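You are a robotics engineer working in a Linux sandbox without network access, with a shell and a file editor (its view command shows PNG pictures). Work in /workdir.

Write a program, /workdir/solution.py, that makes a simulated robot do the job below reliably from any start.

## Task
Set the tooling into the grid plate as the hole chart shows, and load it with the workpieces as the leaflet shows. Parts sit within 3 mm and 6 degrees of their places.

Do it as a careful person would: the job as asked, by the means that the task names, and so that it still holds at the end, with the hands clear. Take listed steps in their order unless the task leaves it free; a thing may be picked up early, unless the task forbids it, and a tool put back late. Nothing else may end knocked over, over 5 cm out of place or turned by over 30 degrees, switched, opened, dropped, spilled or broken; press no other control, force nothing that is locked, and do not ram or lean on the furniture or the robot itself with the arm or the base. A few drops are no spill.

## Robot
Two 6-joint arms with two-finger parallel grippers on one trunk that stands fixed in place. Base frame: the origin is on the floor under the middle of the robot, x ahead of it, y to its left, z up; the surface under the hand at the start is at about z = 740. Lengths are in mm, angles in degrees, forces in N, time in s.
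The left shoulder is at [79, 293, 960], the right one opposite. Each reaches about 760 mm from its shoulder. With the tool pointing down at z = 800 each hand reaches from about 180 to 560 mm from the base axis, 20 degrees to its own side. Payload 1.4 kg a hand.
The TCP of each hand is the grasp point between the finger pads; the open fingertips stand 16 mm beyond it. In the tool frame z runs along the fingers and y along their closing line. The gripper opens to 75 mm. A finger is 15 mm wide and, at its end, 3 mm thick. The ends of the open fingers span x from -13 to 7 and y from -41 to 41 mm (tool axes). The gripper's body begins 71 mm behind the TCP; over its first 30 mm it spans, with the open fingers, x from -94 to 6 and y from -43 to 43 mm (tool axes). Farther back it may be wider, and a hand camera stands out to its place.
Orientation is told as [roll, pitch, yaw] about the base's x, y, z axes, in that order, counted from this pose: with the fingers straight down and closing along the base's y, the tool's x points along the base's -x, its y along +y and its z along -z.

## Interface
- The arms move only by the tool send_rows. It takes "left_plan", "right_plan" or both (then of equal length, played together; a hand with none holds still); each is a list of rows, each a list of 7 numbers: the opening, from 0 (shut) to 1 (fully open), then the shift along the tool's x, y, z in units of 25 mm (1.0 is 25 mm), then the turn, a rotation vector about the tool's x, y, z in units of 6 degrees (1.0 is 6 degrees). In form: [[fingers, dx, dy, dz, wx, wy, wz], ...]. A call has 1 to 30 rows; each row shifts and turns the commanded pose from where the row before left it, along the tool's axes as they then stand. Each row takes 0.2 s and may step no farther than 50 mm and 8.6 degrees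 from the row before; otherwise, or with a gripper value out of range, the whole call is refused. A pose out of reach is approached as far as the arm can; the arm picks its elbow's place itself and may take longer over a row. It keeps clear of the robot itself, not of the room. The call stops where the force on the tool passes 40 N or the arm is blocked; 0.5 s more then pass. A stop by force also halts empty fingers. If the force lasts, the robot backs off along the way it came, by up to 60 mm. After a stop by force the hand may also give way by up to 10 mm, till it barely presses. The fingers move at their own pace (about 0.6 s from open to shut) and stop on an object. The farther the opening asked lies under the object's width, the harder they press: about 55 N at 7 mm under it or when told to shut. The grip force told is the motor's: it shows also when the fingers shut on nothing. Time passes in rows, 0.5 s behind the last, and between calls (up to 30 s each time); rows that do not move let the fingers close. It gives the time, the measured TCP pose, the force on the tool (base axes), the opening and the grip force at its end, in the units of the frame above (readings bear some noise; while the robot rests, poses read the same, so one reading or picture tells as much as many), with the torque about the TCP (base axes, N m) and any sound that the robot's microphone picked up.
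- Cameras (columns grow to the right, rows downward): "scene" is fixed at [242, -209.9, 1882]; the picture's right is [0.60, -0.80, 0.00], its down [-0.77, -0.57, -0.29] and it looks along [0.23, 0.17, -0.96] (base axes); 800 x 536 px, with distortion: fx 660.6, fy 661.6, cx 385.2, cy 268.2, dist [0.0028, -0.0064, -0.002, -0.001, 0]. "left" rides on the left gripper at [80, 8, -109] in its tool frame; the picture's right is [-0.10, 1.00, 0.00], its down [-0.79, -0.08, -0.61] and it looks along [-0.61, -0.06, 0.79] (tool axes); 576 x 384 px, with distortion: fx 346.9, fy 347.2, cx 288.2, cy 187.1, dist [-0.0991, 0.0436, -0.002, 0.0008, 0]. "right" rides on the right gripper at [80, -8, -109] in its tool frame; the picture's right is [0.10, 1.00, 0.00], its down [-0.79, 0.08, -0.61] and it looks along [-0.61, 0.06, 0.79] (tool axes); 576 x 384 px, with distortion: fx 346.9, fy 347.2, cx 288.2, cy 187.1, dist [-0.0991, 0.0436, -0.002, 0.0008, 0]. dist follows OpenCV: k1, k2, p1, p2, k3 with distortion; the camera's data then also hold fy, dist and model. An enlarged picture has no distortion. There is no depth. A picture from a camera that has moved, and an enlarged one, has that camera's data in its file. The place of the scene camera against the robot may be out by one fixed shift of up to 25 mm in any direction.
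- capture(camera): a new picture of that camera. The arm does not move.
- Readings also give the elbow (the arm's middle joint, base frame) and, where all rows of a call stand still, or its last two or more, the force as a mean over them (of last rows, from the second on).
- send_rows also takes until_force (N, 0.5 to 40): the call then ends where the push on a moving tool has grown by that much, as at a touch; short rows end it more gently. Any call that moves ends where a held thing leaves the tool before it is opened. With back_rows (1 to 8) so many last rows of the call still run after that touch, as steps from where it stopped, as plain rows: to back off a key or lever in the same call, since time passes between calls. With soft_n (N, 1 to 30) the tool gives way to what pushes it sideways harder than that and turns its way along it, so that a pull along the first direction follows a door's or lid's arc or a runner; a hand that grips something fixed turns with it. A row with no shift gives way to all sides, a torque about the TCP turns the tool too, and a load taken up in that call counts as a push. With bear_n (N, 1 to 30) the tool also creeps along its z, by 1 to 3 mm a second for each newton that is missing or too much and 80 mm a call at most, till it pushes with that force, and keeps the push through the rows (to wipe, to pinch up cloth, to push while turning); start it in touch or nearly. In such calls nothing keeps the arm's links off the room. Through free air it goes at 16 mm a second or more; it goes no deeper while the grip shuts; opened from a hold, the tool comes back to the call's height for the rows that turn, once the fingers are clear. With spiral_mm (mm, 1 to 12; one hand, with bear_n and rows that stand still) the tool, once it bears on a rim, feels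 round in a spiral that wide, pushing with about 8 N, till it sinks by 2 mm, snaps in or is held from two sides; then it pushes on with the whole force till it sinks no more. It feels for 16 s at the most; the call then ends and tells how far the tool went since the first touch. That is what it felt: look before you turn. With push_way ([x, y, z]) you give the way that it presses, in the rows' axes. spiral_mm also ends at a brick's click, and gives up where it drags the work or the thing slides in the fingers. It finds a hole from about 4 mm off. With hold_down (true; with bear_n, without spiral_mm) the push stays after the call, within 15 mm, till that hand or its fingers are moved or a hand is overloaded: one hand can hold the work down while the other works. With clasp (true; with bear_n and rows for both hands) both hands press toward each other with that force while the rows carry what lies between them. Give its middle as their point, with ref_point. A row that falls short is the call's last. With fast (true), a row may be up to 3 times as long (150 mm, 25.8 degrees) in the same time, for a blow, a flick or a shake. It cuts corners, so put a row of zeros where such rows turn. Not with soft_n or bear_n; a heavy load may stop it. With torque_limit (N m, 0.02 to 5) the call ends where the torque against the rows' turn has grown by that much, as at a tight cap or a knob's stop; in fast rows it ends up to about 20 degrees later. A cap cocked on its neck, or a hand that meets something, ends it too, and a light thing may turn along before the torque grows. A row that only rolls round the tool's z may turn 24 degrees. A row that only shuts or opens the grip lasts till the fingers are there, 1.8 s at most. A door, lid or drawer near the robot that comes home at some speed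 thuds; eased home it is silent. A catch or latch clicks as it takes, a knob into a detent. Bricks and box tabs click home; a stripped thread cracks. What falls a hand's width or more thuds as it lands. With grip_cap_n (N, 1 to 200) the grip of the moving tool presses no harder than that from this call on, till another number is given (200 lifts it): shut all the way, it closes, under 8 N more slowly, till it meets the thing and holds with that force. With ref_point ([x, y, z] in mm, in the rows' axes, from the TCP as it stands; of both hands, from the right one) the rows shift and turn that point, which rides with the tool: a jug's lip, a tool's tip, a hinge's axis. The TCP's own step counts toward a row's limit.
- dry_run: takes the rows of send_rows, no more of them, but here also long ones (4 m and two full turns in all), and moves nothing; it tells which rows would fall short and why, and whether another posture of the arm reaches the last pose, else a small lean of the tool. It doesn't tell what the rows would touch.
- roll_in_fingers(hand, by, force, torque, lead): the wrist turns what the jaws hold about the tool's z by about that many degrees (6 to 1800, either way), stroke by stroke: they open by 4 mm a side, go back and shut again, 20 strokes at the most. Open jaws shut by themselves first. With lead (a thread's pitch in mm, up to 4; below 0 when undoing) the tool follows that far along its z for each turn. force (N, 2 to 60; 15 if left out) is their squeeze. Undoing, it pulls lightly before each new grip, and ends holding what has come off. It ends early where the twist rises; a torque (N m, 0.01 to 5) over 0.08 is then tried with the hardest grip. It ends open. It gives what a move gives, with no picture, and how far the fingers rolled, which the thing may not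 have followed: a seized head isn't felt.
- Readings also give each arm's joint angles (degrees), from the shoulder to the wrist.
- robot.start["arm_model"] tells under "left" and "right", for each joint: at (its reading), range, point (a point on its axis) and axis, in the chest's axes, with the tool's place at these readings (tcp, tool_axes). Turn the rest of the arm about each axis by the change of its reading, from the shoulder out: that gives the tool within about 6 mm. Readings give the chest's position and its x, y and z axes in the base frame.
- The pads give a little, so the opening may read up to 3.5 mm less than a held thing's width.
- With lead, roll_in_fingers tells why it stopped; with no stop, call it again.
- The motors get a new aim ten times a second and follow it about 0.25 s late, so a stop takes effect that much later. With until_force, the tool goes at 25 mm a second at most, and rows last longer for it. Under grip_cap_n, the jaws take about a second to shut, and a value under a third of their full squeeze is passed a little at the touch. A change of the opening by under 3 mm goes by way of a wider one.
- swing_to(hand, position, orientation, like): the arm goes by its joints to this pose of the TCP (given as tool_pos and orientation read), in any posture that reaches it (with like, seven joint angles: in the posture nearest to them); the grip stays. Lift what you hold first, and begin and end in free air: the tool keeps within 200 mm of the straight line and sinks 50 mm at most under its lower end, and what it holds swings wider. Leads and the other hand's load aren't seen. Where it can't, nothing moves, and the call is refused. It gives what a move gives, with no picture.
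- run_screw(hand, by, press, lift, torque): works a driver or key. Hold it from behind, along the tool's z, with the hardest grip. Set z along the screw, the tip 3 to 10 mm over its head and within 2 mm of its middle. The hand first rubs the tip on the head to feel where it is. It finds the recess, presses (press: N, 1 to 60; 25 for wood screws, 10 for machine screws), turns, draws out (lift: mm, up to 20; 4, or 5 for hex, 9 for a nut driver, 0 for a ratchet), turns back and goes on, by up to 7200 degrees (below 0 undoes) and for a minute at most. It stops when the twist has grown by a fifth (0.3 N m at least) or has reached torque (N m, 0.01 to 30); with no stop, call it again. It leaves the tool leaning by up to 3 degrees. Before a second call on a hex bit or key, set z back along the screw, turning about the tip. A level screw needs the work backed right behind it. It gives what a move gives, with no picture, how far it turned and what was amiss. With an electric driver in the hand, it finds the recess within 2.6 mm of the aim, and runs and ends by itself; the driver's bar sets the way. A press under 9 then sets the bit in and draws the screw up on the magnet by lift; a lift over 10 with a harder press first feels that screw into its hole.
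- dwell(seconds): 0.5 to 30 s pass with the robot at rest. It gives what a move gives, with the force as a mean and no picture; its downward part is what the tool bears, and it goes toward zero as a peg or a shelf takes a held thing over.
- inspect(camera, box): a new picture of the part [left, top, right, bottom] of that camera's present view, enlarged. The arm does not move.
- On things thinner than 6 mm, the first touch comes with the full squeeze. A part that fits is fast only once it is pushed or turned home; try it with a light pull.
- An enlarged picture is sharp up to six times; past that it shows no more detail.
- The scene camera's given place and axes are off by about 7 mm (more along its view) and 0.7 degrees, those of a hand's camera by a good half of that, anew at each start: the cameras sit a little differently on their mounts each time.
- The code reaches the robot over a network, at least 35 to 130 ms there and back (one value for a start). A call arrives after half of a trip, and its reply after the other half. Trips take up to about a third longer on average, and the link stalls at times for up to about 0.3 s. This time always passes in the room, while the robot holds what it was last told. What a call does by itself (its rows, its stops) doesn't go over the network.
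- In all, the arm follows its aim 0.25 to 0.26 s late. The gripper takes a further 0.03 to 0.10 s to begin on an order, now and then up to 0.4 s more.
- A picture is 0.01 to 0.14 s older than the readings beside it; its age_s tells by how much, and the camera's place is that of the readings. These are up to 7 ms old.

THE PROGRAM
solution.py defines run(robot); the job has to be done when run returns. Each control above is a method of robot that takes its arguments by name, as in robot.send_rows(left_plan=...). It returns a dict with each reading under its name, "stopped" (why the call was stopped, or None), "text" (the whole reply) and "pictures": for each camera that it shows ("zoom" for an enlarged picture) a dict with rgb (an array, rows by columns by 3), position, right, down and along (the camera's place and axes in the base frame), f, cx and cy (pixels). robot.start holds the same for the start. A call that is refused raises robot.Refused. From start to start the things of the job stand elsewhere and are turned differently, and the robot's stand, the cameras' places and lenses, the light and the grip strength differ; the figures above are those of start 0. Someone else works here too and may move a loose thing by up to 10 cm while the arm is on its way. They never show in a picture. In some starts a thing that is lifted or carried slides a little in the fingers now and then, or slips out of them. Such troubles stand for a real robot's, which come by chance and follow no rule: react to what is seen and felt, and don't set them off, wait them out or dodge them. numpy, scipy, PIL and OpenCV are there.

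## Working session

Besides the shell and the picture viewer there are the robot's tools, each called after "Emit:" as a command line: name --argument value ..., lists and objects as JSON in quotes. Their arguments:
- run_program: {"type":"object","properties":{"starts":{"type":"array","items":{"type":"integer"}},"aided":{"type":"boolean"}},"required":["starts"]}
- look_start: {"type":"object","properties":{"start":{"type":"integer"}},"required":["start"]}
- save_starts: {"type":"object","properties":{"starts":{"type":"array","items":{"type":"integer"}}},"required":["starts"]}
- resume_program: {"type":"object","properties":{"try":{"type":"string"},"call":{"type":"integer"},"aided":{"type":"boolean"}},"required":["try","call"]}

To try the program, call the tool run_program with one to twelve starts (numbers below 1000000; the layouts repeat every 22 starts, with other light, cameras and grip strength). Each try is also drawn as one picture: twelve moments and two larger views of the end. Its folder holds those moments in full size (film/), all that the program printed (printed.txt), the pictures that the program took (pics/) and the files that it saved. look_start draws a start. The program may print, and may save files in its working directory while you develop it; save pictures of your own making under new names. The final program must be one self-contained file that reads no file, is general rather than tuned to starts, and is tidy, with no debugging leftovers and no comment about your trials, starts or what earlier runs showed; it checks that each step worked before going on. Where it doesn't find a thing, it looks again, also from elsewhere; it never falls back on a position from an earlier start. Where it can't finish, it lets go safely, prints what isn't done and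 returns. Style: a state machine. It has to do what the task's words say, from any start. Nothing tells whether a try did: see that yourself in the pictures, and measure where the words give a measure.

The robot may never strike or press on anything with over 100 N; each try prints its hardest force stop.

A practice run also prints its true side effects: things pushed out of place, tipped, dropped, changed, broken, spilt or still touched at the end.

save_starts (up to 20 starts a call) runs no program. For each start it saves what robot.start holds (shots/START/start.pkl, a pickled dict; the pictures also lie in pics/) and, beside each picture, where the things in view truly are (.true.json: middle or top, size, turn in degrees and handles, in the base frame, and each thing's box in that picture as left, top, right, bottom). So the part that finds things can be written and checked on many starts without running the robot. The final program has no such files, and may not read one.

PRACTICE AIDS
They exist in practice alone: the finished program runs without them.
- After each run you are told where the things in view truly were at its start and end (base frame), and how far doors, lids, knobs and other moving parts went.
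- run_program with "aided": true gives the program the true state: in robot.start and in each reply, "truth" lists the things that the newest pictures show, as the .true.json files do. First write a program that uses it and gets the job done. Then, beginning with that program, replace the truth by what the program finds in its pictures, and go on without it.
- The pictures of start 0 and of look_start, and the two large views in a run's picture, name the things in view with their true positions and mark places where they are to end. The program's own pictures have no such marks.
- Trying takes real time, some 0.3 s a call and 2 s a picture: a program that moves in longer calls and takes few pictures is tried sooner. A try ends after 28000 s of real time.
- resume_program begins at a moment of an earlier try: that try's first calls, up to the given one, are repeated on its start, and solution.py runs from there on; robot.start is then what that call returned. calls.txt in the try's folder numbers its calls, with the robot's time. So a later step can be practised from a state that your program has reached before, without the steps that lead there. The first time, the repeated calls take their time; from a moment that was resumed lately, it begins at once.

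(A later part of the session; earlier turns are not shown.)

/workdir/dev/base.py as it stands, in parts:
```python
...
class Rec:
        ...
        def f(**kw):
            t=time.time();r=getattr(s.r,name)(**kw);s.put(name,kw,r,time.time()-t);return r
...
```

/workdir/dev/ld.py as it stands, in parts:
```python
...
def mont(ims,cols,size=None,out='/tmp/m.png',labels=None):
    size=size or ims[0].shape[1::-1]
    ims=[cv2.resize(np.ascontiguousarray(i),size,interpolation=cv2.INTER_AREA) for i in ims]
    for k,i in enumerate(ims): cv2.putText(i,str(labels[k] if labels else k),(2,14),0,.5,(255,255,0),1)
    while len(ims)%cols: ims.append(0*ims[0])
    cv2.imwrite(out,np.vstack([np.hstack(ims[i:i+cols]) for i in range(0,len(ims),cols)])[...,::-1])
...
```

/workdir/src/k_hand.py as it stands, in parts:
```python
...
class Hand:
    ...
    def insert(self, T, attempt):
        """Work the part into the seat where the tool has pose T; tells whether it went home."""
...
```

View /workdir/runs/039_start322/film.png

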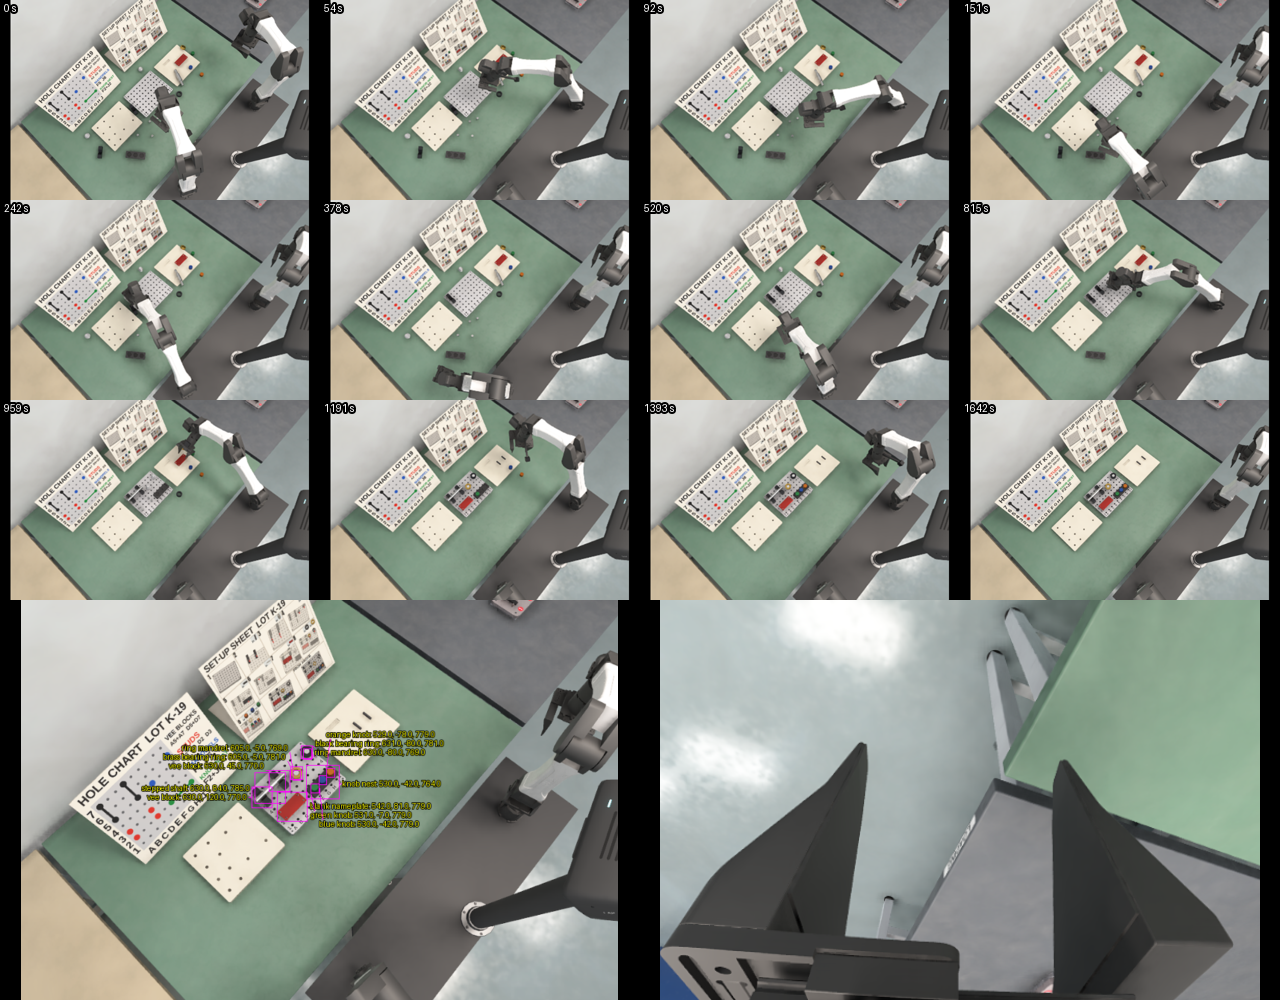

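```bash
cd /workdir && cat src/j_job.py src/d_fit.py; ls runs/039_start322/pics | tail -40; tail -30 runs/039_start322/calls.txt | cut -c1-200
```

```text
from i_find import *  # dev
# ---------------------------------------------------------------------- the job


class Place:
    """Where a part belongs: at a height over the plate, midway between holes of the chart, and on what."""

    def __init__(self, name, holes, height=-PIN, base=None, R=UPRIGHT, aside=0):
        self.name, self.kind, self.base = f"{name} at {holes}", KINDS[name], base
        self.part, self.tries, self.tried = None, 0, []
        middle = np.mean([HOLES[9 * (int(row) - 1) + "ABCDEFGHJ".index(column)] for column, row in holes.split("-")], 0)
        self.T = resting(self.kind.shape, R, middle + [0, aside, height])

    def bears(self, other):
        return other.base == self.kind.name and norm((other.T - self.T)[:2, 3]) < 2 * PITCH

    def holds(self, T):
        error = difference(self.kind.nearest_twin(T, self.T), self.T)
        return norm(error[:3]) < 2.8 and norm(error[3:]) < 5.5

    def shown_by(self, cell, part, views):
        fit = Fit(self.kind.shape, self.T, spread_of(1.5, 1.5, 1.5, 2, 2, 2), views, cell.things(part))
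        REC.say("  shown", self.name, "%.2f" % fit.support, difference(fit.T, self.T))  # dev
        REC.note(tag="shown", k=part.kind.name, T=fit.T, views=len(views))  # dev
        return fit.support > SURE - 0.05 and self.holds(fit.T)

    def fill(self, part):
        self.part, part.T = part, self.T


def leaflet():
    """The steps in their order; the places of one step may be filled in any order."""
    return [[Place("vee block", holes) for holes in ("A5-A7", "D5-D7")],
            [Place("stud", hole) for hole in ("A3", "D3", "A2", "D2")],
            [Place("mandrel", hole) for hole in ("J6", "F5")],
            [Place("knob nest", "F2-J2")],
            [Place("shaft", "A6-D6", 11.3, "vee block", rx(90))],
            [Place("nameplate", "A2-D3", 16, "stud")],
            [Place("black ring", "J6", 12, "mandrel"), Place("brass ring", "F5", 12, "mandrel")],
            [Place(f"{colour} knob", "F2-J2", 7, "knob nest", aside=y) for colour, y in zip(KNOBS, (35, 0, -35))]]


def free_spots(cell, part):
    """Spots on the mat, far apart and with room around them, where a part may be set down."""
    points = cell.table_points(20)
    edges = np.vstack([apply(T, shape.edges[:, :3]) for shape, T in cell.things(part)])
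    room = cKDTree(edges[:, :2]).query(points[:, :2])[0] * (cell.ground(points) == 0)
    reach = np.array([norm(points[:, :2] - arm.model.base[:2, 3]) for arm in cell.arms])
    ahead = apply(inverse(cell.trunk), points)[:, 0]
    inland = np.minimum(points - cell.mat.min(0), cell.mat.max(0) - points)[:, :2].min(1)
    worth = np.minimum(room - part.kind.shape.radius, 45) - reach.max(0) / 25
    usable = (room > part.kind.shape.radius + 12) & (ahead > 250) & (inland > 70) & (reach.min(0) < 600)
    spots = []
    for point in points[usable][np.argsort(-worth[usable])]:
        if all(norm(point - spot) > 90 for spot in spots):
            spots.append(point)
    return spots[:14]


def stations_on_mat(cell, part, kind, arms, rests, leeway=0.0):
    for spot, rest in itertools.product(free_spots(cell, part), rests):
        level = abs(rest[2, 2]) > 0.99
        span = 1 if level and kind.round else 180 if level or kind.name == "shaft" else 360
        cost = 4 + 3 * (rest is UPRIGHT and len(kind.pins) > 0) + 6 * (kind.name == "mandrel" or rest is ON_END)
        for R in rz(np.arange(0, span, 22.5)) @ rest:
            yield Station(kind, resting(kind.shape, R, spot), arms, cost, leeway=leeway)


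def stations_in_plate(cell, part, coming):
    """A part with one pin may stop in a free hole; a tipped mandrel's pin lies in it, lest it creep off."""
    kind = part.kind
    others = [other.body for other in cell.parts if other is not part] + coming
    if len(kind.pins) == 1:
        for hole in HOLES[(HOLES[:, 0] % 75 == 0) & (HOLES[:, 1] % 50 == 0)]:
            if gaps_to(others, np.append(hole + 10 * EZ, 0)[None], 30)[0] > kind.shape.half[0] + 10:
                yield Station(kind, resting(kind.shape, UPRIGHT, hole - PIN * EZ), cell.arms, 4, seat=True)
                for R in rz(np.arange(0, 360, 22.5)) @ TIPPED if kind.name == "mandrel" else ():
                    T = resting(kind.shape, R, hole - R @ (kind.pins[0] + 3 * EX) * [1, 1, 0])
                    yield Station(kind, T, cell.arms, 5)


def source(cell, part, leeway=1.0, kind=None):
    """The station for picking a part up, rather in other ways than those that were tried in vain."""
    station = Station(kind or part.kind, part.T, cell.arms, leeway=leeway)
    station.shun(part.tried)
    station.check(cell.obstacles(part))
    return station


def makeshift_source(cell, part):
    """The station for pinching a part anyhow; random pinches are bred from the best ones."""
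    random, tools = cell.random, []
    for arm in cell.arms:
        pitch, lean, roll = random.uniform([-70, -50, -114], [20, 50, 114], (60000, 3)).T
        R = rz(heading(part.T[:3, 3] - arm.model.base[:3, 3])) @ ry(pitch) @ rx(lean) @ rz(roll) @ DOWN
        trials = pose(R, apply(part.T, random.choice(part.kind.shape.skin[:, :3], (len(R), 2)).mean(1))) @ pose(p=-PAD)
        clear = apply(trials, HAND_BALLS[-1, :3])[:, 2] > HAND_BALLS[-1, 3]
        tools += list(trials[clear & (joint_room(arm.model.angles(trials)) > 2)])
    tools = random.permutation(np.reshape(tools, (-1, 4, 4)))[:20000]
    for leeway in (12, 8, 5, 3):
        station = source(cell, part, leeway, part.kind.pinched_by(inverse(part.T) @ tools))
        best = station.tools[np.argsort(station.options.min(0))[:60]]
        changes = pose(turn(random.normal(0, 3.5, (120, 3))), random.normal(0, 2, (120, 3)))
        tools = (best[:, None] @ changes).reshape(-1, 4, 4)
    return station


def away_from(start, surcharge):
    """Cost and legs for just picking a part up; it then goes wherever its hold allows."""
    cost = start.costs.min(initial=np.inf)
    holds = np.argwhere(np.isfinite(start.costs) & (start.costs == cost))
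    return cost + surcharge, [(start.arms[arm], grasp, start, None) for arm, grasp in holds[:1]]


def hemmed_in(cell, part, coming):
    """Whether the coming bodies would make a part much harder to pick up than it is now."""
    station = source(cell, part)
    cost = station.costs.min()
    station.check(coming)
    if np.isfinite(cost):
        return station.costs.min() > max(cost + 2, 8)
    return part.T[0, 3] > 0 and abs(part.T[1, 3]) < 2 * PLATE.half[1]


def hindrances(cell, part, others):
    """Those of some other parts without which a part would be much easier to pick up."""
    cost = source(cell, part).costs.min()
    for other in others:
        if cost > 10 and 0 < norm((other.T - part.T)[:2, 3]) < 250 and source(cell, other).costs.min() < 10:
            station = Station(part.kind, part.T, cell.arms, leeway=1.0)
            station.check([(shape, T) for shape, T in cell.obstacles(part) if T is not other.T])
            if station.costs.min() < min(cost - 4 - 2 * len(part.tried), 14):
                yield other


def plans(cell, part, place, coming):
    """Ever more elaborate ways (cost, legs) toward a place; if bodies are coming first, they include a stop."""
    kind, bodies, start = part.kind, cell.obstacles(part) + coming, source(cell, part)
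    seat, stops = Station(kind, place.T, cell.arms, seat=True), []
    seat.shun(place.tried)
    yield cheapest_legs([start, seat], bodies, not coming)
    if np.isfinite(start.costs).any():
        odd = all(angle_between(rest[2] @ kind.symmetries, part.T[2, :3]).min() > 20 for rest in kind.rests)
        stops = [*stations_on_mat(cell, part, kind, cell.arms, kind.rests + odd * [part.T[:3, :3]]),
                 *stations_in_plate(cell, part, coming)]
    cost, legs = cheapest_legs([start, *stops, seat], bodies, not coming)
    yield cost, legs
    onward = max(cost - start.costs.min() + (1 if legs[1:] else 5), 12) if legs else 12
    yield away_from(source(cell, part, 3.5), onward)
    yield away_from(makeshift_source(cell, part), onward + 2)


def destination(cell, arm, part, held, wanted):
    """The station for a part that is held in a given way: the wanted one, or else one on the mat."""
    as_it_is = (arm.tool @ inverse(held.grasps[0]))[:3, :3]
    for stations in ([Station(held, wanted.T, [arm], seat=wanted.seat, leeway=2)] if wanted else [],
                     stations_on_mat(cell, part, held, [arm], held.rests, 2),
                     stations_on_mat(cell, part, held, [arm], [as_it_is], 8)):
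        for station in sorted(stations, key=lambda station: station.cost + station.costs.min()):
            station.check(cell.obstacles(part))
            if np.isfinite(station.costs.min()):
                return station
    raise Stopped("there is nowhere to put the part")
from c_view import *  # dev
# -------------------------------------------------------------- outline fitting

SURE = 0.58


def hidden_by(bodies, points, eye):
    """Which points are hidden from the eye by any of the (shape, pose) bodies."""
    hidden = np.zeros(len(points), bool)
    sight = unit(points - eye)
    for shape, T in bodies:
        offset = T[:3, 3] - eye
        near = ~hidden & (offset @ offset - (sight @ offset) ** 2 < shape.radius ** 2)
        if near.any():
            hidden[near] = shape.crossings((points[near] - T[:3, 3]) @ T[:3, :3], -offset @ T[:3, :3])[0]
    return hidden


class Edges:
    """The picture's edges on short lines across a shape's expected outline."""

    TAPS = np.arange(-11, 12)

    def __init__(self, view, shift, shape, T, reach, others):
        inside = view.contains(view.project(apply(T, shape.edges[:, :3])), 3)
        points, outward, bounding = shape.outline(apply(inverse(T), view.eye), wanted=inside)
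        points, outward = apply(T, points), outward @ T[:3, :3].T
        seen = ~hidden_by(others + view.own_hand, points, view.eye)
        self.view, self.count = view, seen.sum()
        if self.count < 8:
            return
        points, outward, bounding = points[seen], outward[seen], bounding[seen]
        self.grain = view.depth(T[:3, 3]) / view.f
        self.step = max(reach / 9, 0.7 * self.grain)
        pixels, motion = view.project(points) + shift / self.grain, pixel_motion(view, points, T[:3, 3])
        along = unit((motion[..., :3] @ np.cross(outward, points - view.eye)[..., None])[..., 0])
        self.across = np.column_stack([-along[:, 1], along[:, 0]])
        self.motion = (self.across[:, None] @ motion)[:, 0] * self.grain
        self.pixels = pixels  # dev
        stride = self.step / self.grain
        lines = pixels[:, None] + self.across[:, None] * self.TAPS[:, None] * stride
        colours = [view.sample(lines + along[:, None] * side * stride, stride) for side in (-1, 0, 1)]
        mean = sum(colours) / 3
        rise = norm(mean[:, 2:] - mean[:, :-2])
        before, peak, after = rise[:, :-2], rise[:, 1:-1], rise[:, 2:]
        strength = np.maximum(peak - 1.2 * norm(colours[2] - colours[0])[:, 2:-2], 0)
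        self.weight = ((peak >= before) & (peak > after)) * strength ** 2 / (strength ** 2 + 7.0 ** 2)
        self.weight *= 0.4 + 0.6 * peak / (peak.max(1, keepdims=True) + 1e-3)
        between = np.clip((after - before) / np.maximum(4 * peak - 2 * (before + after), 1e-3), -0.5, 0.5)
        self.offset = (self.TAPS[2:-2] + between) * self.step

    def pull(self, expected, width):
        """For each line: how far its likely edge is from expected (mm), and how sure that is."""
        miss = self.offset - expected[:, None]
        odds = self.weight * np.exp(-0.5 * (miss / (width * self.step)) ** 2)
        total = odds.sum(1)
        return (odds * miss).sum(1) / (total + 1e-9), total / (total + 0.15)


class Fit:
    """A shape's pose, refined until its outline lies on the edges of the views.

    The pose is drawn toward the guess as the covariance spread of its twist allows.
    """

    def __init__(self, shape, guess, spread, views, others=(), reaches=(5, 2.5, 1.2)):
        self.shape, self.T, self.spread, self.support = shape, guess, spread, 0.0
        self.shifts = {view: np.zeros(2) for view in views}
        for reach in reaches:
            edges = [Edges(view, self.shifts[view], shape, self.T, reach, list(others)) for view in views]
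            self.edges = [e for e in edges if e.count >= 8]
            if not self.edges:
                self.support = 0.0
                return
            self.refine(guess, np.linalg.inv(spread))

    def refine(self, guess, stiffness):
        size = 6 + 2 * len(self.edges)
        prior = np.diag(np.repeat([0.0] * 3 + [e.view.doubt ** -2 for e in self.edges], 2))
        prior[:6, :6] = stiffness
        wanted = np.concatenate([difference(guess, self.T)] + [-self.shifts[e.view] for e in self.edges])
        x = np.zeros(size)
        slopes = [np.zeros((e.count, size)) for e in self.edges]
        for k, (J, e) in enumerate(zip(slopes, self.edges)):
            J[:, :6], J[:, 6 + 2 * k:8 + 2 * k] = e.motion, e.across
        for width in (5, 4, 3, 2.2, 1.6, 1.2, 1.2):
            H, g, sure = prior.copy(), prior @ (wanted - x), []
            for J, e in zip(slopes, self.edges):
                miss, e.sure = e.pull(J @ x, width)
                weight = e.sure / (width * e.step * 1.2) ** 2
                H += (J.T * weight) @ J
                g += (J.T * weight) @ miss
                sure.append(e.sure)
            x += np.linalg.solve(H, g)
        self.T, self.spread = nudged(self.T, x[:6]), np.linalg.inv(H)[:6, :6]
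        self.support = np.concatenate(sure).sum() / max(sum(map(len, sure)), 40)
        for e, shift in zip(self.edges, x[6:].reshape(-1, 2)):
            self.shifts[e.view] += shift


def spread_of(*sizes):
    return np.diag(np.square(np.array(sizes, float)))


def knurl_lead(view, T):
    """How much more ribbed a knob's side looks at its upper end than at its lower end."""
    eye = apply(inverse(T), view.eye)
    around, z = np.meshgrid(heading(eye) + np.arange(-45, 45.1, 1.5), np.outer([1, -1], np.arange(3, 6.6, 0.5)))
    side = np.stack([12 * np.cos(np.radians(around)), 12 * np.sin(np.radians(around)), z], -1)
    light = np.log(view.sample(view.project(apply(T, side))).max(-1) + 10).reshape(2, -1, len(around[0])).mean(1)
    upper, lower = np.median(abs(light[:, 3:-3] - (light[:, 6:] + light[:, :-6]) / 2), 1)
    return (upper - lower) * (1 - unit(eye)[2] ** 2)


def knurl_support(views, T):
    """What speaks for a knob's pose against its reverse, whose outline is almost the same."""
    return 0.02 * T[2, 2] + 5 * sum(knurl_lead(view, T) for view in views)
970_zoom.json
970_zoom.png
971_zoom.json
971_zoom.png
974_zoom.json
974_zoom.png
975_zoom.json
975_zoom.png
977_zoom.json
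977_zoom.png
978_zoom.json
978_zoom.png
980_zoom.json
980_zoom.png
981_zoom.json
981_zoom.png
983_zoom.json
983_zoom.png
984_zoom.json
984_zoom.png
986_zoom.json
986_zoom.png
987_zoom.json
987_zoom.png
989_zoom.json
989_zoom.png
990_zoom.json
990_zoom.png
992_zoom.json
992_zoom.png
993_zoom.json
993_zoom.png
995_zoom.json
995_zoom.png
996_zoom.json
996_zoom.png
998_zoom.json
998_zoom.png
999_zoom.json
999_zoom.png
1147 1610.6 s inspect
1148 1610.7 s inspect
1149 1612.4 s send_rows
1150 1612.4 s inspect
1151 1612.5 s inspect
1152 1614.7 s send_rows
1153 1614.8 s inspect
1154 1614.9 s inspect
1155 1616.5 s send_rows
1156 1616.6 s inspect
1157 1616.7 s inspect
1158 1618.2 s send_rows
1159 1618.2 s inspect
1160 1618.3 s inspect
1161 1625.2 s send_rows
1162 1625.3 s inspect
1163 1625.4 s inspect
1164 1625.4 s inspect
1165 1625.5 s inspect
1166 1629.7 s send_rows
1167 1629.7 s inspect
1168 1629.8 s inspect
1169 1629.9 s inspect
1170 1629.9 s inspect
1171 1635.4 s send_rows
1172 1635.5 s inspect
1173 1635.6 s inspect
1174 1635.7 s inspect
1175 1635.7 s inspect
1176 1642.0 s send_rows
```

```bash
cd /workdir && cat dev/ld.py | head -60; ls runs/039_start322/pics/*.png | sed 's/.*\///' | sort -n | tail -30 | tr '\n' ' '; grep -n -v inspect runs/039_start322/calls.txt | awk '{print $2,$4}' | tail -130 | tr '\n' ';'
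```

```text
import sys;sys.path.insert(0,'/workdir/dev');sys.path.insert(0,'/workdir/src')
import base,pickle
from c_view import *
def views(run,tags=None):
    L=base.load(run);out=[];last=None
    for e in L:
        if e[1]=='inspect': last=e
        if e[1]=='note' and 'view' in e[2] and (tags is None or e[2].get('tag') in tags):
            v=View(base.pic(run,last),last[2]['camera'],shifted(e[2]['view'],(PLATE_TOP-15)*EZ*('009_' in run)));v.note=e[2];v.n=last[0];out.append(v)
    return out
def mont(ims,cols,size=None,out='/tmp/m.png',labels=None):
    size=size or ims[0].shape[1::-1]
    ims=[cv2.resize(np.ascontiguousarray(i),size,interpolation=cv2.INTER_AREA) for i in ims]
    for k,i in enumerate(ims): cv2.putText(i,str(labels[k] if labels else k),(2,14),0,.5,(255,255,0),1)
    while len(ims)%cols: ims.append(0*ims[0])
    cv2.imwrite(out,np.vstack([np.hstack(ims[i:i+cols]) for i in range(0,len(ims),cols)])[...,::-1])
def rect(v,o,u,w,ur,wr,sc,tick=5,gam=.7):
    a=np.arange(ur[0],ur[1],1/sc);z=np.arange(wr[1],wr[0],-1/sc)
    P=np.array(o,float)+a[None,:,None]*u+z[:,None,None]*w
    px=v.project(P).astype(np.float32)
    im=cv2.remap(v.rgb,px[...,0],px[...,1],cv2.INTER_CUBIC)
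    im=(255*(im/255.)**gam).astype(np.uint8);s=max(1,tick//5)
    for k in range(wr[0]//s*s,wr[1],s):
        y=int(round((wr[1]-k)*sc));cv2.line(im,(0,y),(12 if k%tick==0 else 5,y),(255,0,0),1)
        if k%tick==0: cv2.putText(im,str(k),(14,y+4),0,.4,(255,0,0),1)
    for k in range(ur[0]//s*s,ur[1],s):
        x=int(round((k-ur[0])*sc));cv2.line(im,(x,0),(x,12 if k%tick==0 else 5),(255,0,0),1)
        if k%tick==0: cv2.putText(im,str(k),(x-8,24),0,.4,(255,0,0),1)
    return im
from d_fit import *
np.set_printoptions(precision=2,suppress=True,linewidth=200)
def shape_of(name):
    w=name.split()
    return {'vee':VEE,'support':STUD,'ring':MANDREL,'knob':NEST,'stepped':SHAFT,'blank':NAMEPLATE}.get(w[0]) or (RINGS if 'ring' in name else KNOBS)[w[0]]
def overlay(v,bodies,sc=1,gam=.7,shift=(0,0),im=None,col=(255,0,255),others=(),flip=True):
    if im is None: im=cv2.resize((255*(v.rgb/255.)**gam).astype(np.uint8),None,fx=sc,fy=sc,interpolation=cv2.INTER_CUBIC)
    for s,T in bodies:
        p,o,b=s.outline(apply(inverse(T),v.eye),1000);P=apply(T,p);h=hidden_by(list(others),P,v.eye)|(v.depth(P)<5)
        for (x,y),bb in zip((v.project(P[~h])+shift+.5)*sc-.5,b[~h]):
            if abs(x)<1e4 and abs(y)<1e4: cv2.circle(im,(int(x*8),int(y*8)),8,col if bb else (255,255,0),-1,cv2.LINE_AA,3)
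    return im[::-1,::-1].copy() if flip and v.camera!='scene' else im
def show(f,sc=1):
    return [overlay(e.view,[(f.shape,f.T)],sc,shift=f.shifts[e.view]/e.grain) for e in f.edges]
def views(run,tags=None):
    L=base.load(run);out=[];last=None
    for e in L:
        if e[1]=='inspect': last=e
        if e[1]=='note' and 'view' in e[2] and (tags is None or e[2].get('tag') in tags):
            v=View(base.pic(run,last),last[2]['camera'],e[2]['view']);v.note=n=e[2];v.n=last[0];out.append(v)
            if n.get('tool') is not None: v.own_hand=fingers_at(n['tool'],n['op']+.6)
    return out
import builtins
class _R:
    tag='';t=0;n=0
    def note(s,**k): pass
builtins.REC=_R()
def cell_of(run,cls=None):
    import h_cell
    L=base.load(run);st=dict(L[0][3])
    class Rb: start=st;Refused=KeyError
1196_zoom.png 1197_zoom.png 1199_zoom.png 1200_zoom.png 1202_zoom.png 1203_zoom.png 1205_zoom.png 1206_zoom.png 1208_zoom.png 1209_zoom.png 1211_zoom.png 1212_zoom.png 1214_zoom.png 1215_zoom.png 1217_zoom.png 1218_zoom.png 1220_zoom.png 1221_zoom.png 1223_zoom.png 1224_zoom.png 1225_zoom.png 1226_zoom.png 1229_zoom.png 1230_zoom.png 1231_zoom.png 1232_zoom.png 1234_zoom.png 1235_zoom.png 1236_zoom.png 1237_zoom.png 1311.0 send_rows;1314.8 send_rows;1318.5 send_rows;1322.4 send_rows;1323.2 swing_to;1325.9 send_rows;1328.5 send_rows;1329.4 send_rows;1330.4 send_rows;1333.0 send_rows;1336.4 send_rows;1337.2 swing_to;1341.0 send_rows;1342.0 send_rows;1343.1 send_rows;1344.1 send_rows;1345.8 send_rows;1348.3 send_rows;1350.9 send_rows;1353.1 send_rows;1354.3 send_rows;1355.2 send_rows;1357.4 send_rows;1361.5 send_rows;1363.3 send_rows;1365.5 send_rows;1368.7 send_rows;1370.3 send_rows;1373.1 send_rows;1376.2 send_rows;1378.3 send_rows;1380.8 send_rows;1383.8 send_rows;1386.4 send_rows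;1388.6 send_rows;1390.8 send_rows;1393.3 send_rows;1395.1 send_rows;1397.1 send_rows;1399.1 send_rows;1401.3 send_rows;1407.0 send_rows;1410.3 send_rows;1413.0 send_rows;1415.6 send_rows;1417.0 send_rows;1419.4 send_rows;1421.0 send_rows;1422.8 send_rows;1424.6 send_rows;1427.2 send_rows;1429.7 send_rows;1432.6 send_rows;1435.6 send_rows;1437.0 send_rows;1439.0 send_rows;1441.7 send_rows;1446.8 send_rows;1451.5 send_rows;1453.3 send_rows;1455.3 send_rows;1457.3 send_rows;1460.0 send_rows;1462.5 send_rows;1464.7 send_rows;1467.3 send_rows;1470.3 send_rows;1472.5 send_rows;1474.3 send_rows;1476.1 send_rows;1478.5 send_rows;1481.1 send_rows;1483.9 send_rows;1486.9 send_rows;1489.7 send_rows;1492.3 send_rows;1496.4 send_rows;1498.8 send_rows;1502.0 send_rows;1504.4 send_rows;1506.8 send_rows;1509.7 send_rows;1511.8 send_rows;1514.0 send_rows;1515.8 send_rows;1517.9 send_rows;1520.1 send_rows;1523.2 send_rows;1524.8 send_rows;1527.6 send_rows;1529.8 send_rows;1531.2 send_rows;1537.2 send_rows;1543.1 send_rows;1544.7 send_rows;1546.5 send_rows;1548.3 send_rows;1550.7 send_rows;1552.8 send_rows;1554.9 send_rows;1557.1 send_rows;1559.3 send_rows;1561.0 send_rows;1563.4 send_rows;1565.8 send_rows;1568.8 send_rows;1571.4 send_rows;1573.0 send_rows;1575.2 send_rows;1577.7 send_rows;1580.0 send_rows;1583.9 send_rows;1586.5 send_rows;1589.7 send_rows;1592.1 send_rows;1595.0 send_rows;1597.5 send_rows;1600.1 send_rows;1602.5 send_rows;1604.7 send_rows;1607.7 send_rows;1610.5 send_rows;1612.4 send_rows;1614.7 send_rows;1616.5 send_rows;1618.2 send_rows;1625.2 send_rows;1629.7 send_rows;1635.4 send_rows;1642.0 send_rows;
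```

```bash
cd /workdir && cat src/c_view.py src/h_cell.py
```

```text
from b_shapes import *  # dev
# --------------------------------------------------------------------- pictures


def reported_pose(picture):
    axes = np.array([picture["right"], picture["down"], picture["along"]]).T
    return pose(Rotation.from_matrix(axes).as_matrix(), picture["position"])


class View:
    """A picture without distortion, and the pose of the camera that took it."""

    def __init__(self, picture, camera, T):
        self.rgb = np.ascontiguousarray(picture["rgb"], np.uint8)
        self.f, self.middle = picture["f"], np.array([picture["cx"], picture["cy"]])
        self.size = np.array(self.rgb.shape[1::-1])
        self.camera, self.T = camera, T
        self.doubt, self.own_hand, self.levels = 1.0, [], [self.rgb]

    @property
    def eye(self):
        return self.T[:3, 3]

    def depth(self, points):
        return (points - self.eye) @ self.T[:3, 2]

    def project(self, points):
        local = (points - self.eye) @ self.T[:3, :3]
        return self.middle + self.f * local[..., :2] / np.maximum(local[..., 2:], 1.0)

    def contains(self, pixels, border=2):
        return ((pixels >= border) & (pixels <= self.size - 1 - border)).all(-1)

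    def rays(self, pixels):
        flat = (pixels - self.middle) / self.f
        return flat @ self.T[:3, :2].T + self.T[:3, 2]

    def at_height(self, pixels, z):
        rays = self.rays(pixels)
        return self.eye + rays * (z - self.eye[2]) / np.minimum(rays[..., 2:], -1e-3)

    def sample(self, pixels, blur=1.0):
        """Colours at a two-dimensional array of pixels, smoothed over about blur pixels."""
        level = int(np.clip(np.log2(blur) + 0.3, 0, 4))
        while len(self.levels) <= level:
            self.levels.append(cv2.pyrDown(self.levels[-1]))
        return cv2.remap(self.levels[level], (pixels / 2 ** level).astype(np.float32), None,
                         cv2.INTER_LINEAR, borderMode=cv2.BORDER_REPLICATE).astype(np.float32)


def dark_spots(view):
    """Middles (pixels) of the dark round spots that have the size of the plate's holes."""
    grey = cv2.GaussianBlur(view.rgb.astype(np.float32).mean(2), (0, 0), 0.7)
    light = grey / (1 + cv2.morphologyEx(grey, cv2.MORPH_CLOSE, np.ones((41, 41), np.uint8)))
    _, labels, boxes, _ = cv2.connectedComponentsWithStats((light < 0.66).astype(np.uint8))
    spots = []
    for label, (x, y, w, h, area) in enumerate(boxes):
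        if area < 6 or max(w, h) > 45 or not view.contains(np.array([[x, y], [x + w, y + h]])).all():
            continue
        window = np.s_[y - 2:y + h + 2, x - 2:x + w + 2]
        near = cv2.dilate((labels[window] == label).astype(np.uint8), np.ones((3, 3), np.uint8))
        m = cv2.moments(np.clip((0.82 - light[window]) / 0.25, 0, 1) * near)
        spread = np.array([[m["mu20"], m["mu11"]], [m["mu11"], m["mu02"]]]) / m["m00"]
        middle = np.array([m["m10"], m["m01"]]) / m["m00"] + [x - 2, y - 2]
        flat = view.at_height(middle + [[0, 0], [1, 0], [0, 1]], PLATE_TOP)[:, :2]
        scale = (flat[1:] - flat[0]).T
        across = 4 * np.sqrt(np.abs(np.linalg.eigvalsh(scale @ spread @ scale.T)))
        filled = m["m00"] / (4 * np.pi * np.sqrt(abs(np.linalg.det(spread))) + 1e-9)
        if filled > 0.88 and across[0] > 5.5 and across[1] < 13:
            spots.append(middle)
    return np.array(spots).reshape(-1, 2)


def largest_lattice(points):
    """The largest square lattice of the plate's pitch among points: {cell: index}."""
    tree, best = cKDTree(points), {}
    around = np.array(list(itertools.product((-1, 0, 1), repeat=2)))
    for seed, point in enumerate(points):
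        step = points[tree.query(point, 2)[1][-1] % len(points)] - point
        if seed in best.values() or not 0.75 < norm(step) / PITCH < 1.2:
            continue
        axes = rz((heading(step) + 45) % 90 - 45)[:2, :2] * PITCH
        gaps, nearest = tree.query(point + around @ axes.T)
        cells = {tuple(c): i for c, gap, i in zip(around, gaps, nearest) if gap < 8}
        for _ in range(9):
            if len(cells) < 7:
                break
            H = cv2.findHomography(np.array(list(cells), float), points[list(cells.values())])[0]
            if H is None:
                break
            wider = np.unique((np.array(list(cells))[:, None] + around).reshape(-1, 2), axis=0)
            gaps, nearest = tree.query(cv2.perspectiveTransform(wider[None].astype(float), H)[0])
            cells = {tuple(c): i for c, gap, i in zip(wider, gaps, nearest) if gap < 1.6}
        best = max(best, cells, key=len)
    return best


def pixel_motion(view, points, about):
    """How points move in the picture per unit of their twist about a given point."""
    local = (points - view.eye) @ view.T[:3, :3]
    shift = view.T[:3, :2].T - local[:, :2, None] / local[:, 2, None, None] * view.T[:3, 2]
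    shift = shift * view.f / local[:, 2, None, None]
    return np.concatenate([shift, np.radians(np.cross((points - about)[:, None], shift))], -1)


def locate_by_lattice(view, trusted):
    """Camera pose and its covariance from the plate's holes, or None.

    Which hole is which follows from the lattice's extent or, if the view's pose is
    trusted, from that pose.
    """
    spots = dark_spots(view)
    flat = view.at_height(spots, PLATE_TOP)[:, :2]
    cells = largest_lattice(flat) if len(spots) >= 20 else {}
    if len(cells) < 20:
        return None
    index, used = np.array(list(cells)), list(cells.values())
    if (np.ptp(index, axis=0) == [6, 8]).all():
        index = index - index.min(0) - [3, 4]
    else:
        offset = (flat[used] / PITCH - index).mean(0)
        index = index + np.round(offset)
        if not trusted or abs(offset - np.round(offset)).max() > 0.3 or (abs(index) > [3, 4]).any():
            return None
    holes = np.column_stack([index * PITCH, np.full(len(index), PLATE_TOP)])
    M = cv2.estimateAffinePartial2D(flat[used], index * PITCH, method=cv2.LMEDS)[0]
    view.T = pose(rz(heading(M[:, 0])), [*M[:, 2], 0]) @ view.T
    upward = view.T[2, :3]
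    for round_ in range(10):
        miss = spots[used] - view.project(holes)
        trust = 1 / (1 + (round_ > 4) * (norm(miss) / 0.3) ** 2)
        J = -(pixel_motion(view, holes, view.eye) * trust[:, None, None]).reshape(-1, 6)
        view.T = nudged(view.T, np.linalg.lstsq(J, (miss * trust[:, None]).ravel(), rcond=None)[0])
    if np.median(norm(miss)) > 0.5 or angle_between(upward, view.T[2, :3]) > 15:
        return None
    return view.T, np.linalg.inv(J.T @ J) * 0.15 ** 2


def plate_colour(view):
    between = np.column_stack(grid(np.arange(-1.5, 2) * PITCH, np.arange(-2.5, 3) * PITCH, PLATE_TOP))
    return np.median(view.sample(view.project(between)[None], 2)[0], 0)
from g_plan import *  # dev
# ---------------------------------------------------- the table and looking at it

CLUTTER = Shape([("black", slab(3000, 3000, 0, 55))], spacing=500)
TRUNK = Shape([("black", slab(160, 160, 0, 700))], spacing=100)


def standing(shape, x=0.0, y=0.0):
    """A body whose own coordinates have their origin on the table at x, y."""
    return shape, pose(p=shape.middle + [x, y, 0])


def resting(shape, R, point):
    return pose(R, point - (shape.corners @ R[2]).min() * EZ)


class Part:
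    """A part of the job, where it was last seen.

    An urgent part is fetched before its turn; one that is HINDERING goes before all others.
    """

    HINDERING = 2

    def __init__(self, kind, T, support):
        self.kind, self.T, self.support = kind, T, support
        self.failures, self.urgent, self.tried = 0, None, []

    @property
    def body(self):
        return self.kind.shape, self.T


class Cell:
    """What is known of the table, and the arms' travel and looks over it."""

    def __init__(self, robot):
        self.rig, self.random = Rig(robot), np.random.default_rng(0)
        self.arms = list(self.rig.arms.values())
        self.fixtures, self.parts, self.greys, self.tints = {}, [], {}, {}
        self.mat = slab(880, 1360, 0, 0)

    @property
    def trunk(self):
        left, right = (arm.model.base[:3, 3] * [1, 1, 0] for arm in self.arms)
        return pose(rz(heading(left - right) - 90), (left + right) / 2) @ pose(p=-self.arms[0].origin * EX)

    def things(self, without=None):
        return list(self.fixtures.values()) + [part.body for part in self.parts if part is not without]

    def ground(self, points):
        """Height of the table, the plate or a tray under each point."""
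        heights = np.zeros(points.shape[:-1])
        for shape, T in list(self.fixtures.values())[:3]:
            over = (abs(apply(inverse(T), points)[..., :2]) < shape.half[:2]).all(-1)
            heights = np.where(over, shape.pieces[0][:, 2].max() + T[2, 3], heights)
        return heights

    def fit(self, shape, guess, views, reaches, without=None):
        """Fit a loose part's pose; sinking into the table, the plate or a tray counts against it."""
        fit = Fit(shape, guess, spread_of(4, 4, 4, 8, 8, 8), views, self.things(without), reaches)
        sunk = -gaps_to(self.things()[:3], placed_balls(fit.T, shape.pieces[0], 0), 0).min()
        fit.support -= 0.08 * max(sunk - 3.5, 0)
        return fit

    def scattered(self, kind, point):
        """A random pose in which a part might lie near a point."""
        spot = point + self.random.normal(0, 5, 3)
        R = rz(self.random.uniform(0, 360)) @ self.random.choice([*kind.rests[1:], *kind.leans])
        return resting(kind.shape, R, [*spot[:2], self.ground(spot)])

    def robot_bodies(self):
        return [(shape, self.trunk @ T) for shape, T in (standing(PLATFORM, 40), standing(TRUNK))]

    def obstacles(self, without=None):
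        return self.things(without) + self.robot_bodies()

    def go(self, arm, q, without=None, load=None, wary=False):
        """Travel to a posture; a wary arm keeps above anything that might lie about unseen."""
        waypoints = route(arm, q, [self.obstacles(without)] + wary * [[standing(CLUTTER)]], load)
        if waypoints is None:
            raise Stopped("there is no free way")
        arm.move(*waypoints, speed=25.0 if load else 40.0)

    def park(self, arm):
        if abs(arm.commanded - arm.parked).max() > 3:
            self.go(arm, arm.parked, wary=True)

    def take_post(self, arm, q):
        """Bring a hand's camera to rest in a posture; tells whether it got there."""
        self.park(self.rig.other(arm))
        arm.grip = FULL_OPENING
        try:
            self.go(arm, q, wary=True)
        except Stopped as stop:
            REC.say("post", stop, q)  # dev
            arm.anchor()
            return False
        return True

    def posts(self, arm, tools, margin):
        """Of the tool poses, the postures that are within reach and clear, and their indices."""
        q = arm.model.angles(tools)
        chosen = np.flatnonzero((joint_room(q) > 2) & (q[:, 2] > -50) & (abs(q[:, 0]) < 75))
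        for bodies, room in ((self.things() + [standing(CLUTTER)], margin), (self.robot_bodies(), min(margin, 28))):
            chosen = chosen[clearance(arm, q[chosen], FULL_OPENING, bodies, room) >= room]
        return q[chosen], chosen

    def views_for_plate(self):
        """Pictures that may show the plate: from the scene camera first, then from the hands."""
        for half, y in itertools.product((200, 140), (0, 150, -150, 280, -280)):
            yield self.rig.look("scene", apply(self.trunk, slab(1.5 * half, 2 * half, 0, PLATE_TOP, at=(550, y))))
        for y, x in itertools.product((120, -120, 300, -300), range(440, 700, 40)):
            arm, target = self.arms[y < 0], apply(self.trunk, [x, y, PLATE_TOP])
            tools = looking_at(arm, target, heading(target - arm.model.base[:3, 3]), np.arange(65, 35, -5), 480)
            postures = self.posts(arm, tools[tools[:, 0, 3] < 440], 40)[0]
            if len(postures) and self.take_post(arm, postures[0]):
                yield self.rig.look(arm.side)

    def find_plate(self):
        """Move the frame of reference onto the plate."""
        for view in self.views_for_plate():
            given = view.T
            if locate_by_lattice(view, trusted=False):
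                middle, yaw = view.project(PLATE_TOP * EZ), heading((given @ inverse(view.T))[:3, 0])
                view.T = given
                self.rig.move_frame(inverse(pose(rz(yaw), view.at_height(middle, PLATE_TOP) * [1, 1, 0])))
                self.fixtures = {"plate": standing(PLATE), "tool tray": standing(TOOL_TRAY, 0, 272),
                                 "work tray": standing(WORK_TRAY, 0, -272),
                                 "chart": standing(CARD, 115, 230), "leaflet": standing(CARD, 115, -230)}
                return True
        return False

    def calibrate(self, arm, wanted=12):
        """Look at the plate from postures that differ as much as possible."""
        azimuth, elevation, distance, lift, roll = grid(range(-110, 111, 10), range(35, 76, 10),
                                                        (200, 260, 320, 400, 480), (5, 14), (-30, 0, 30))
        azimuth += self.random.uniform(-5, 5)
        visited, greys = [], []
        while len(arm.model.samples) < wanted and len(visited) < 2 * wanted:
            known = len(arm.model.samples)
            tools = looking_at(arm, PLATE_TOP * EZ, azimuth, elevation, distance, lift, roll)
            if known < 2:
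                tools = tools[(distance >= 320) & (lift > 10) & (roll == 0)]
            q = self.posts(arm, tools, 45 if known < 4 else 25)[0]
            if not len(q):
                break
            novelty = (norm((q[:, None] - visited) * [1.5, 1, 1, 1, 1, 0.7]).min(1) if visited
                       else -norm(q[:, 4:]))
            visited.append(q[np.argmax(novelty)])
            if self.take_post(arm, visited[-1]):
                view = self.rig.look(arm.side, HOLES, 50 if known < 4 else 20)
                measured = locate_by_lattice(view, trusted=known >= 4)
                if measured:
                    arm.model.learn(arm.q + arm.slack, *measured)
                    greys.append(plate_colour(view))
                    self.greys[arm.side] = np.median(greys, 0)
        REC.say("calibrated", len(arm.model.samples), len(visited))  # dev
        return len(arm.model.samples) >= wanted * 2 // 3

    def table_points(self, step):
        """Points of the table where a part could lie within reach."""
        low, high = self.mat.min(0), self.mat.max(0)
        x, y = grid(np.arange(low[0], 210, step), np.arange(low[1], high[1], step))
        points = np.column_stack([x, y, 0 * x])
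        reach = np.min([norm(points[:, :2] - arm.model.base[:2, 3]) for arm in self.arms], 0)
        return points[(apply(inverse(self.trunk), points)[:, 0] > 180) & (reach < 760)]

    def behind_card(self, points):
        local = CARD.middle + [apply(inverse(self.fixtures[name][1]), points) for name in ("chart", "leaflet")]
        return ((local[..., 0] > -2) & (abs(local[..., 1]) < CARD.half[1])).any(0)

    def survey(self, points):
        """Pictures that show each of the points from several sides."""
        options = []
        for arm in self.arms:
            bearing, reach, height, skew, elevation = grid(range(-70, 71, 14), (170, 260, 350, 440),
                                                           (290, 400), (-45, 0, 45), (55, 68, 81))
            bearing += self.random.uniform(-7, 7)
            eyes = (arm.model.base[:3, 3] * [1, 1, 0] + rz(bearing)[..., 0] * reach[:, None]
                    + height[:, None] * EZ)
            tools = looking_at(arm, eyes, bearing + skew, elevation, 0, 16)
            options += [(arm, q) for q in self.posts(arm, tools, 30)[0]]
        cameras = np.array([arm.model.tool(q) @ arm.model.mount for arm, q in options])
        local, sight = apply(inverse(cameras), points), cameras[:, None, :3, 3] - points
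        flat = local[..., :2] / np.maximum(local[..., 2:], 1)
        worth = (abs(flat[..., 0]) < 0.78) & (abs(flat[..., 1] + 0.31) < 0.19) & (unit(sight)[..., 2] > 0.66)
        worth = worth * np.minimum(420 / norm(sight), 1) ** 2
        worth /= worth.max(0) + 1e-9
        need, chosen = np.ones(len(points)), []
        while len(chosen) < 40 and (worth @ need).max() > 0.005 * len(points):
            best = np.argmax(worth @ need)
            chosen.append(options[best])
            need = np.maximum(need * (1 - 0.5 * worth[best]) - 0.1 * worth[best], 0)
            worth *= np.where(worth[best] > 0, np.minimum(angle_between(sight, sight[best]) / 25, 1), 1)
        views = []
        for arm, q in sorted(chosen, key=lambda option: (option[0].sign, option[0].sign * option[1][0])):
            if self.take_post(arm, q):
                views += [self.rig.inspect(arm.side, box) for box in ([0, 0, 0.52, 0.52], [0.48, 0, 1, 0.52])]
        return views

    def vantages(self, arm, points, distances, count, without=None):
        """Visit postures from which an arm sees the points from different sides."""
        target, things = points.mean(0), self.things(without)
        skew, elevation, distance, roll = grid(range(-90, 91, 15), range(32, 83, 10), distances, (-30, 0, 30))
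        azimuth = heading(target - arm.model.base[:3, 3]) + skew + self.random.uniform(-7, 7)
        tools = looking_at(arm, target, azimuth, elevation, distance, roll=roll)
        q, chosen = self.posts(arm, tools, 20)
        eyes = apply(tools[chosen], arm.model.mount[:3, 3])
        worth = np.array([1.01 - hidden_by(things, points, eye).mean() for eye in eyes]) ** 2 / distance[chosen]
        worth /= 1 + ((elevation[chosen] - 47) / 50) ** 2 + norm((q - arm.commanded) / 300) ** 2
        for _ in range(min(count + 2, len(q))):
            best = worth.argmax()
            worth *= np.minimum(angle_between(eyes - target, eyes[best] - target) / 50, 1)
            if count and self.take_post(arm, q[best]):
                count -= 1
                yield q[best]

    def close_views(self, arm, part):
        """Enlarged pictures of a part from two sides."""
        points = apply(part.T, part.kind.shape.skin[::4, :3])
        return [self.register(self.rig.look(arm.side, points, 16))
                for _ in self.vantages(arm, points, (170, 220, 290, 380), 2, part)]

    def nearest_arm(self, point):
        return min(self.arms, key=lambda arm: norm(point - arm.model.base[:3, 3]))

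    def register(self, view):
        """Correct the pose of a view by the plate's holes, if it shows enough of them."""
        shape, T = self.fixtures["plate"]
        if view.contains(view.project(HOLES)).sum() > 4:
            view.doubt = 0.02
            fit = Fit(shape, T, spread_of(1, 1, 1, 0.1, 0.1, 0.1), [view], self.things()[1:], (4, 2, 1))
            view.T, view.doubt = (T @ inverse(fit.T) @ view.T, 0.3) if fit.support > SURE else (view.T, 1.0)
        return view
```

```bash
cd /workdir && cat > /tmp/m322.py <<'E'
import sys,glob,cv2,numpy as np
sys.path.insert(0,'/workdir/dev')
from ld import mont
fs=sorted(glob.glob('/workdir/runs/%s/pics/*_zoom.png'%sys.argv[1]),key=lambda f:int(f.split('/')[-1].split('_')[0]))
a,b=int(sys.argv[2]),int(sys.argv[3])
fs=[f for f in fs if a<=int(f.split('/')[-1].split('_')[0])<=b]
ims=[cv2.imread(f)[::-1,::-1,::-1] for f in fs]
c=int(sys.argv[4]);w=1500//c
mont(ims,c,(w,w*2//3),labels=[f.split('/')[-1].split('_')[0] for f in fs])
E
grep -E " 1(1[5-9]|2[0-9])[0-9]\.[0-9] s" runs/039_start322/calls.txt | awk '{printf "%s:%s:%s ",$1,$2,substr($4,1,3)}'; python /tmp/m322.py 039_start322 790 880 8
```

```text
683:1151.5:sen 684:1151.6:ins 685:1151.7:ins 686:1156.1:sen 687:1161.8:sen 688:1161.9:ins 689:1162.0:ins 690:1163.7:sen 691:1163.7:ins 692:1163.8:ins 693:1166.7:sen 694:1166.7:ins 695:1166.8:ins 696:1169.3:sen 697:1169.3:ins 698:1169.4:ins 699:1175.1:sen 700:1178.6:sen 701:1178.6:ins 702:1178.7:ins 703:1180.0:sen 704:1180.0:ins 705:1180.1:ins 706:1182.4:sen 707:1182.4:ins 708:1182.5:ins 709:1184.8:sen 710:1184.8:ins 711:1184.9:ins 712:1187.4:sen 713:1187.4:ins 714:1187.5:ins 715:1190.8:sen 716:1190.8:ins 717:1190.9:ins 718:1192.6:sen 719:1192.6:ins 720:1192.7:ins 721:1195.1:sen 722:1195.1:ins 723:1195.2:ins 724:1197.3:sen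 725:1197.3:ins 726:1197.4:ins 727:1200.3:sen 728:1200.3:ins 729:1200.4:ins 730:1202.9:sen 731:1202.9:ins 732:1203.0:ins 733:1205.3:sen 734:1205.3:ins 735:1205.4:ins 736:1208.1:sen 737:1208.2:ins 738:1208.2:ins 739:1210.1:sen 740:1210.1:ins 741:1210.2:ins 742:1211.9:sen 743:1211.9:ins 744:1212.0:ins 745:1214.3:sen 746:1220.3:sen 747:1220.4:ins 748:1220.5:ins 749:1222.0:sen 750:1222.0:ins 751:1222.1:ins 752:1224.8:sen 753:1224.8:ins 754:1224.9:ins 755:1227.7:sen 756:1227.8:ins 757:1227.8:ins 758:1230.1:sen 759:1230.2:ins 760:1230.2:ins 761:1232.3:sen 762:1232.4:ins 763:1232.4:ins 764:1234.7:sen 765:1234.8:ins 766:1234.9:ins 767:1237.2:sen 768:1237.2:ins 769:1237.3:ins 770:1239.8:sen 771:1239.9:ins 772:1239.9:ins 773:1242.8:sen 774:1242.9:ins 775:1243.0:ins 776:1245.4:sen 777:1245.5:ins 778:1245.6:ins 779:1247.9:sen 780:1248.0:ins 781:1248.0:ins 782:1250.7:sen 783:1250.8:ins 784:1250.8:ins 785:1253.6:sen 786:1253.7:ins 787:1253.7:ins 788:1255.4:sen 789:1255.4:ins 790:1255.5:ins 791:1257.3:sen 792:1257.4:ins 793:1257.5:ins 794:1259.6:sen 795:1259.6:ins 796:1259.7:ins 797:1261.2:sen 798:1261.2:ins 799:1261.3:ins 800:1262.8:sen 801:1262.8:ins 802:1262.9:ins 803:1268.2:sen 804:1272.2:sen 805:1272.3:ins 806:1275.3:sen 807:1275.3:ins 808:1278.4:sen 809:1279.2:swi 810:1282.0:sen 811:1282.0:ins 812:1284.4:sen 813:1285.4:sen 814:1286.3:sen 815:1289.0:sen 816:1289.1:ins 817:1292.5:sen 818:1293.2:swi 819:1293.3:ins 820:1297.2:sen 821:1297.2:ins 822:1298.8:sen 
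```

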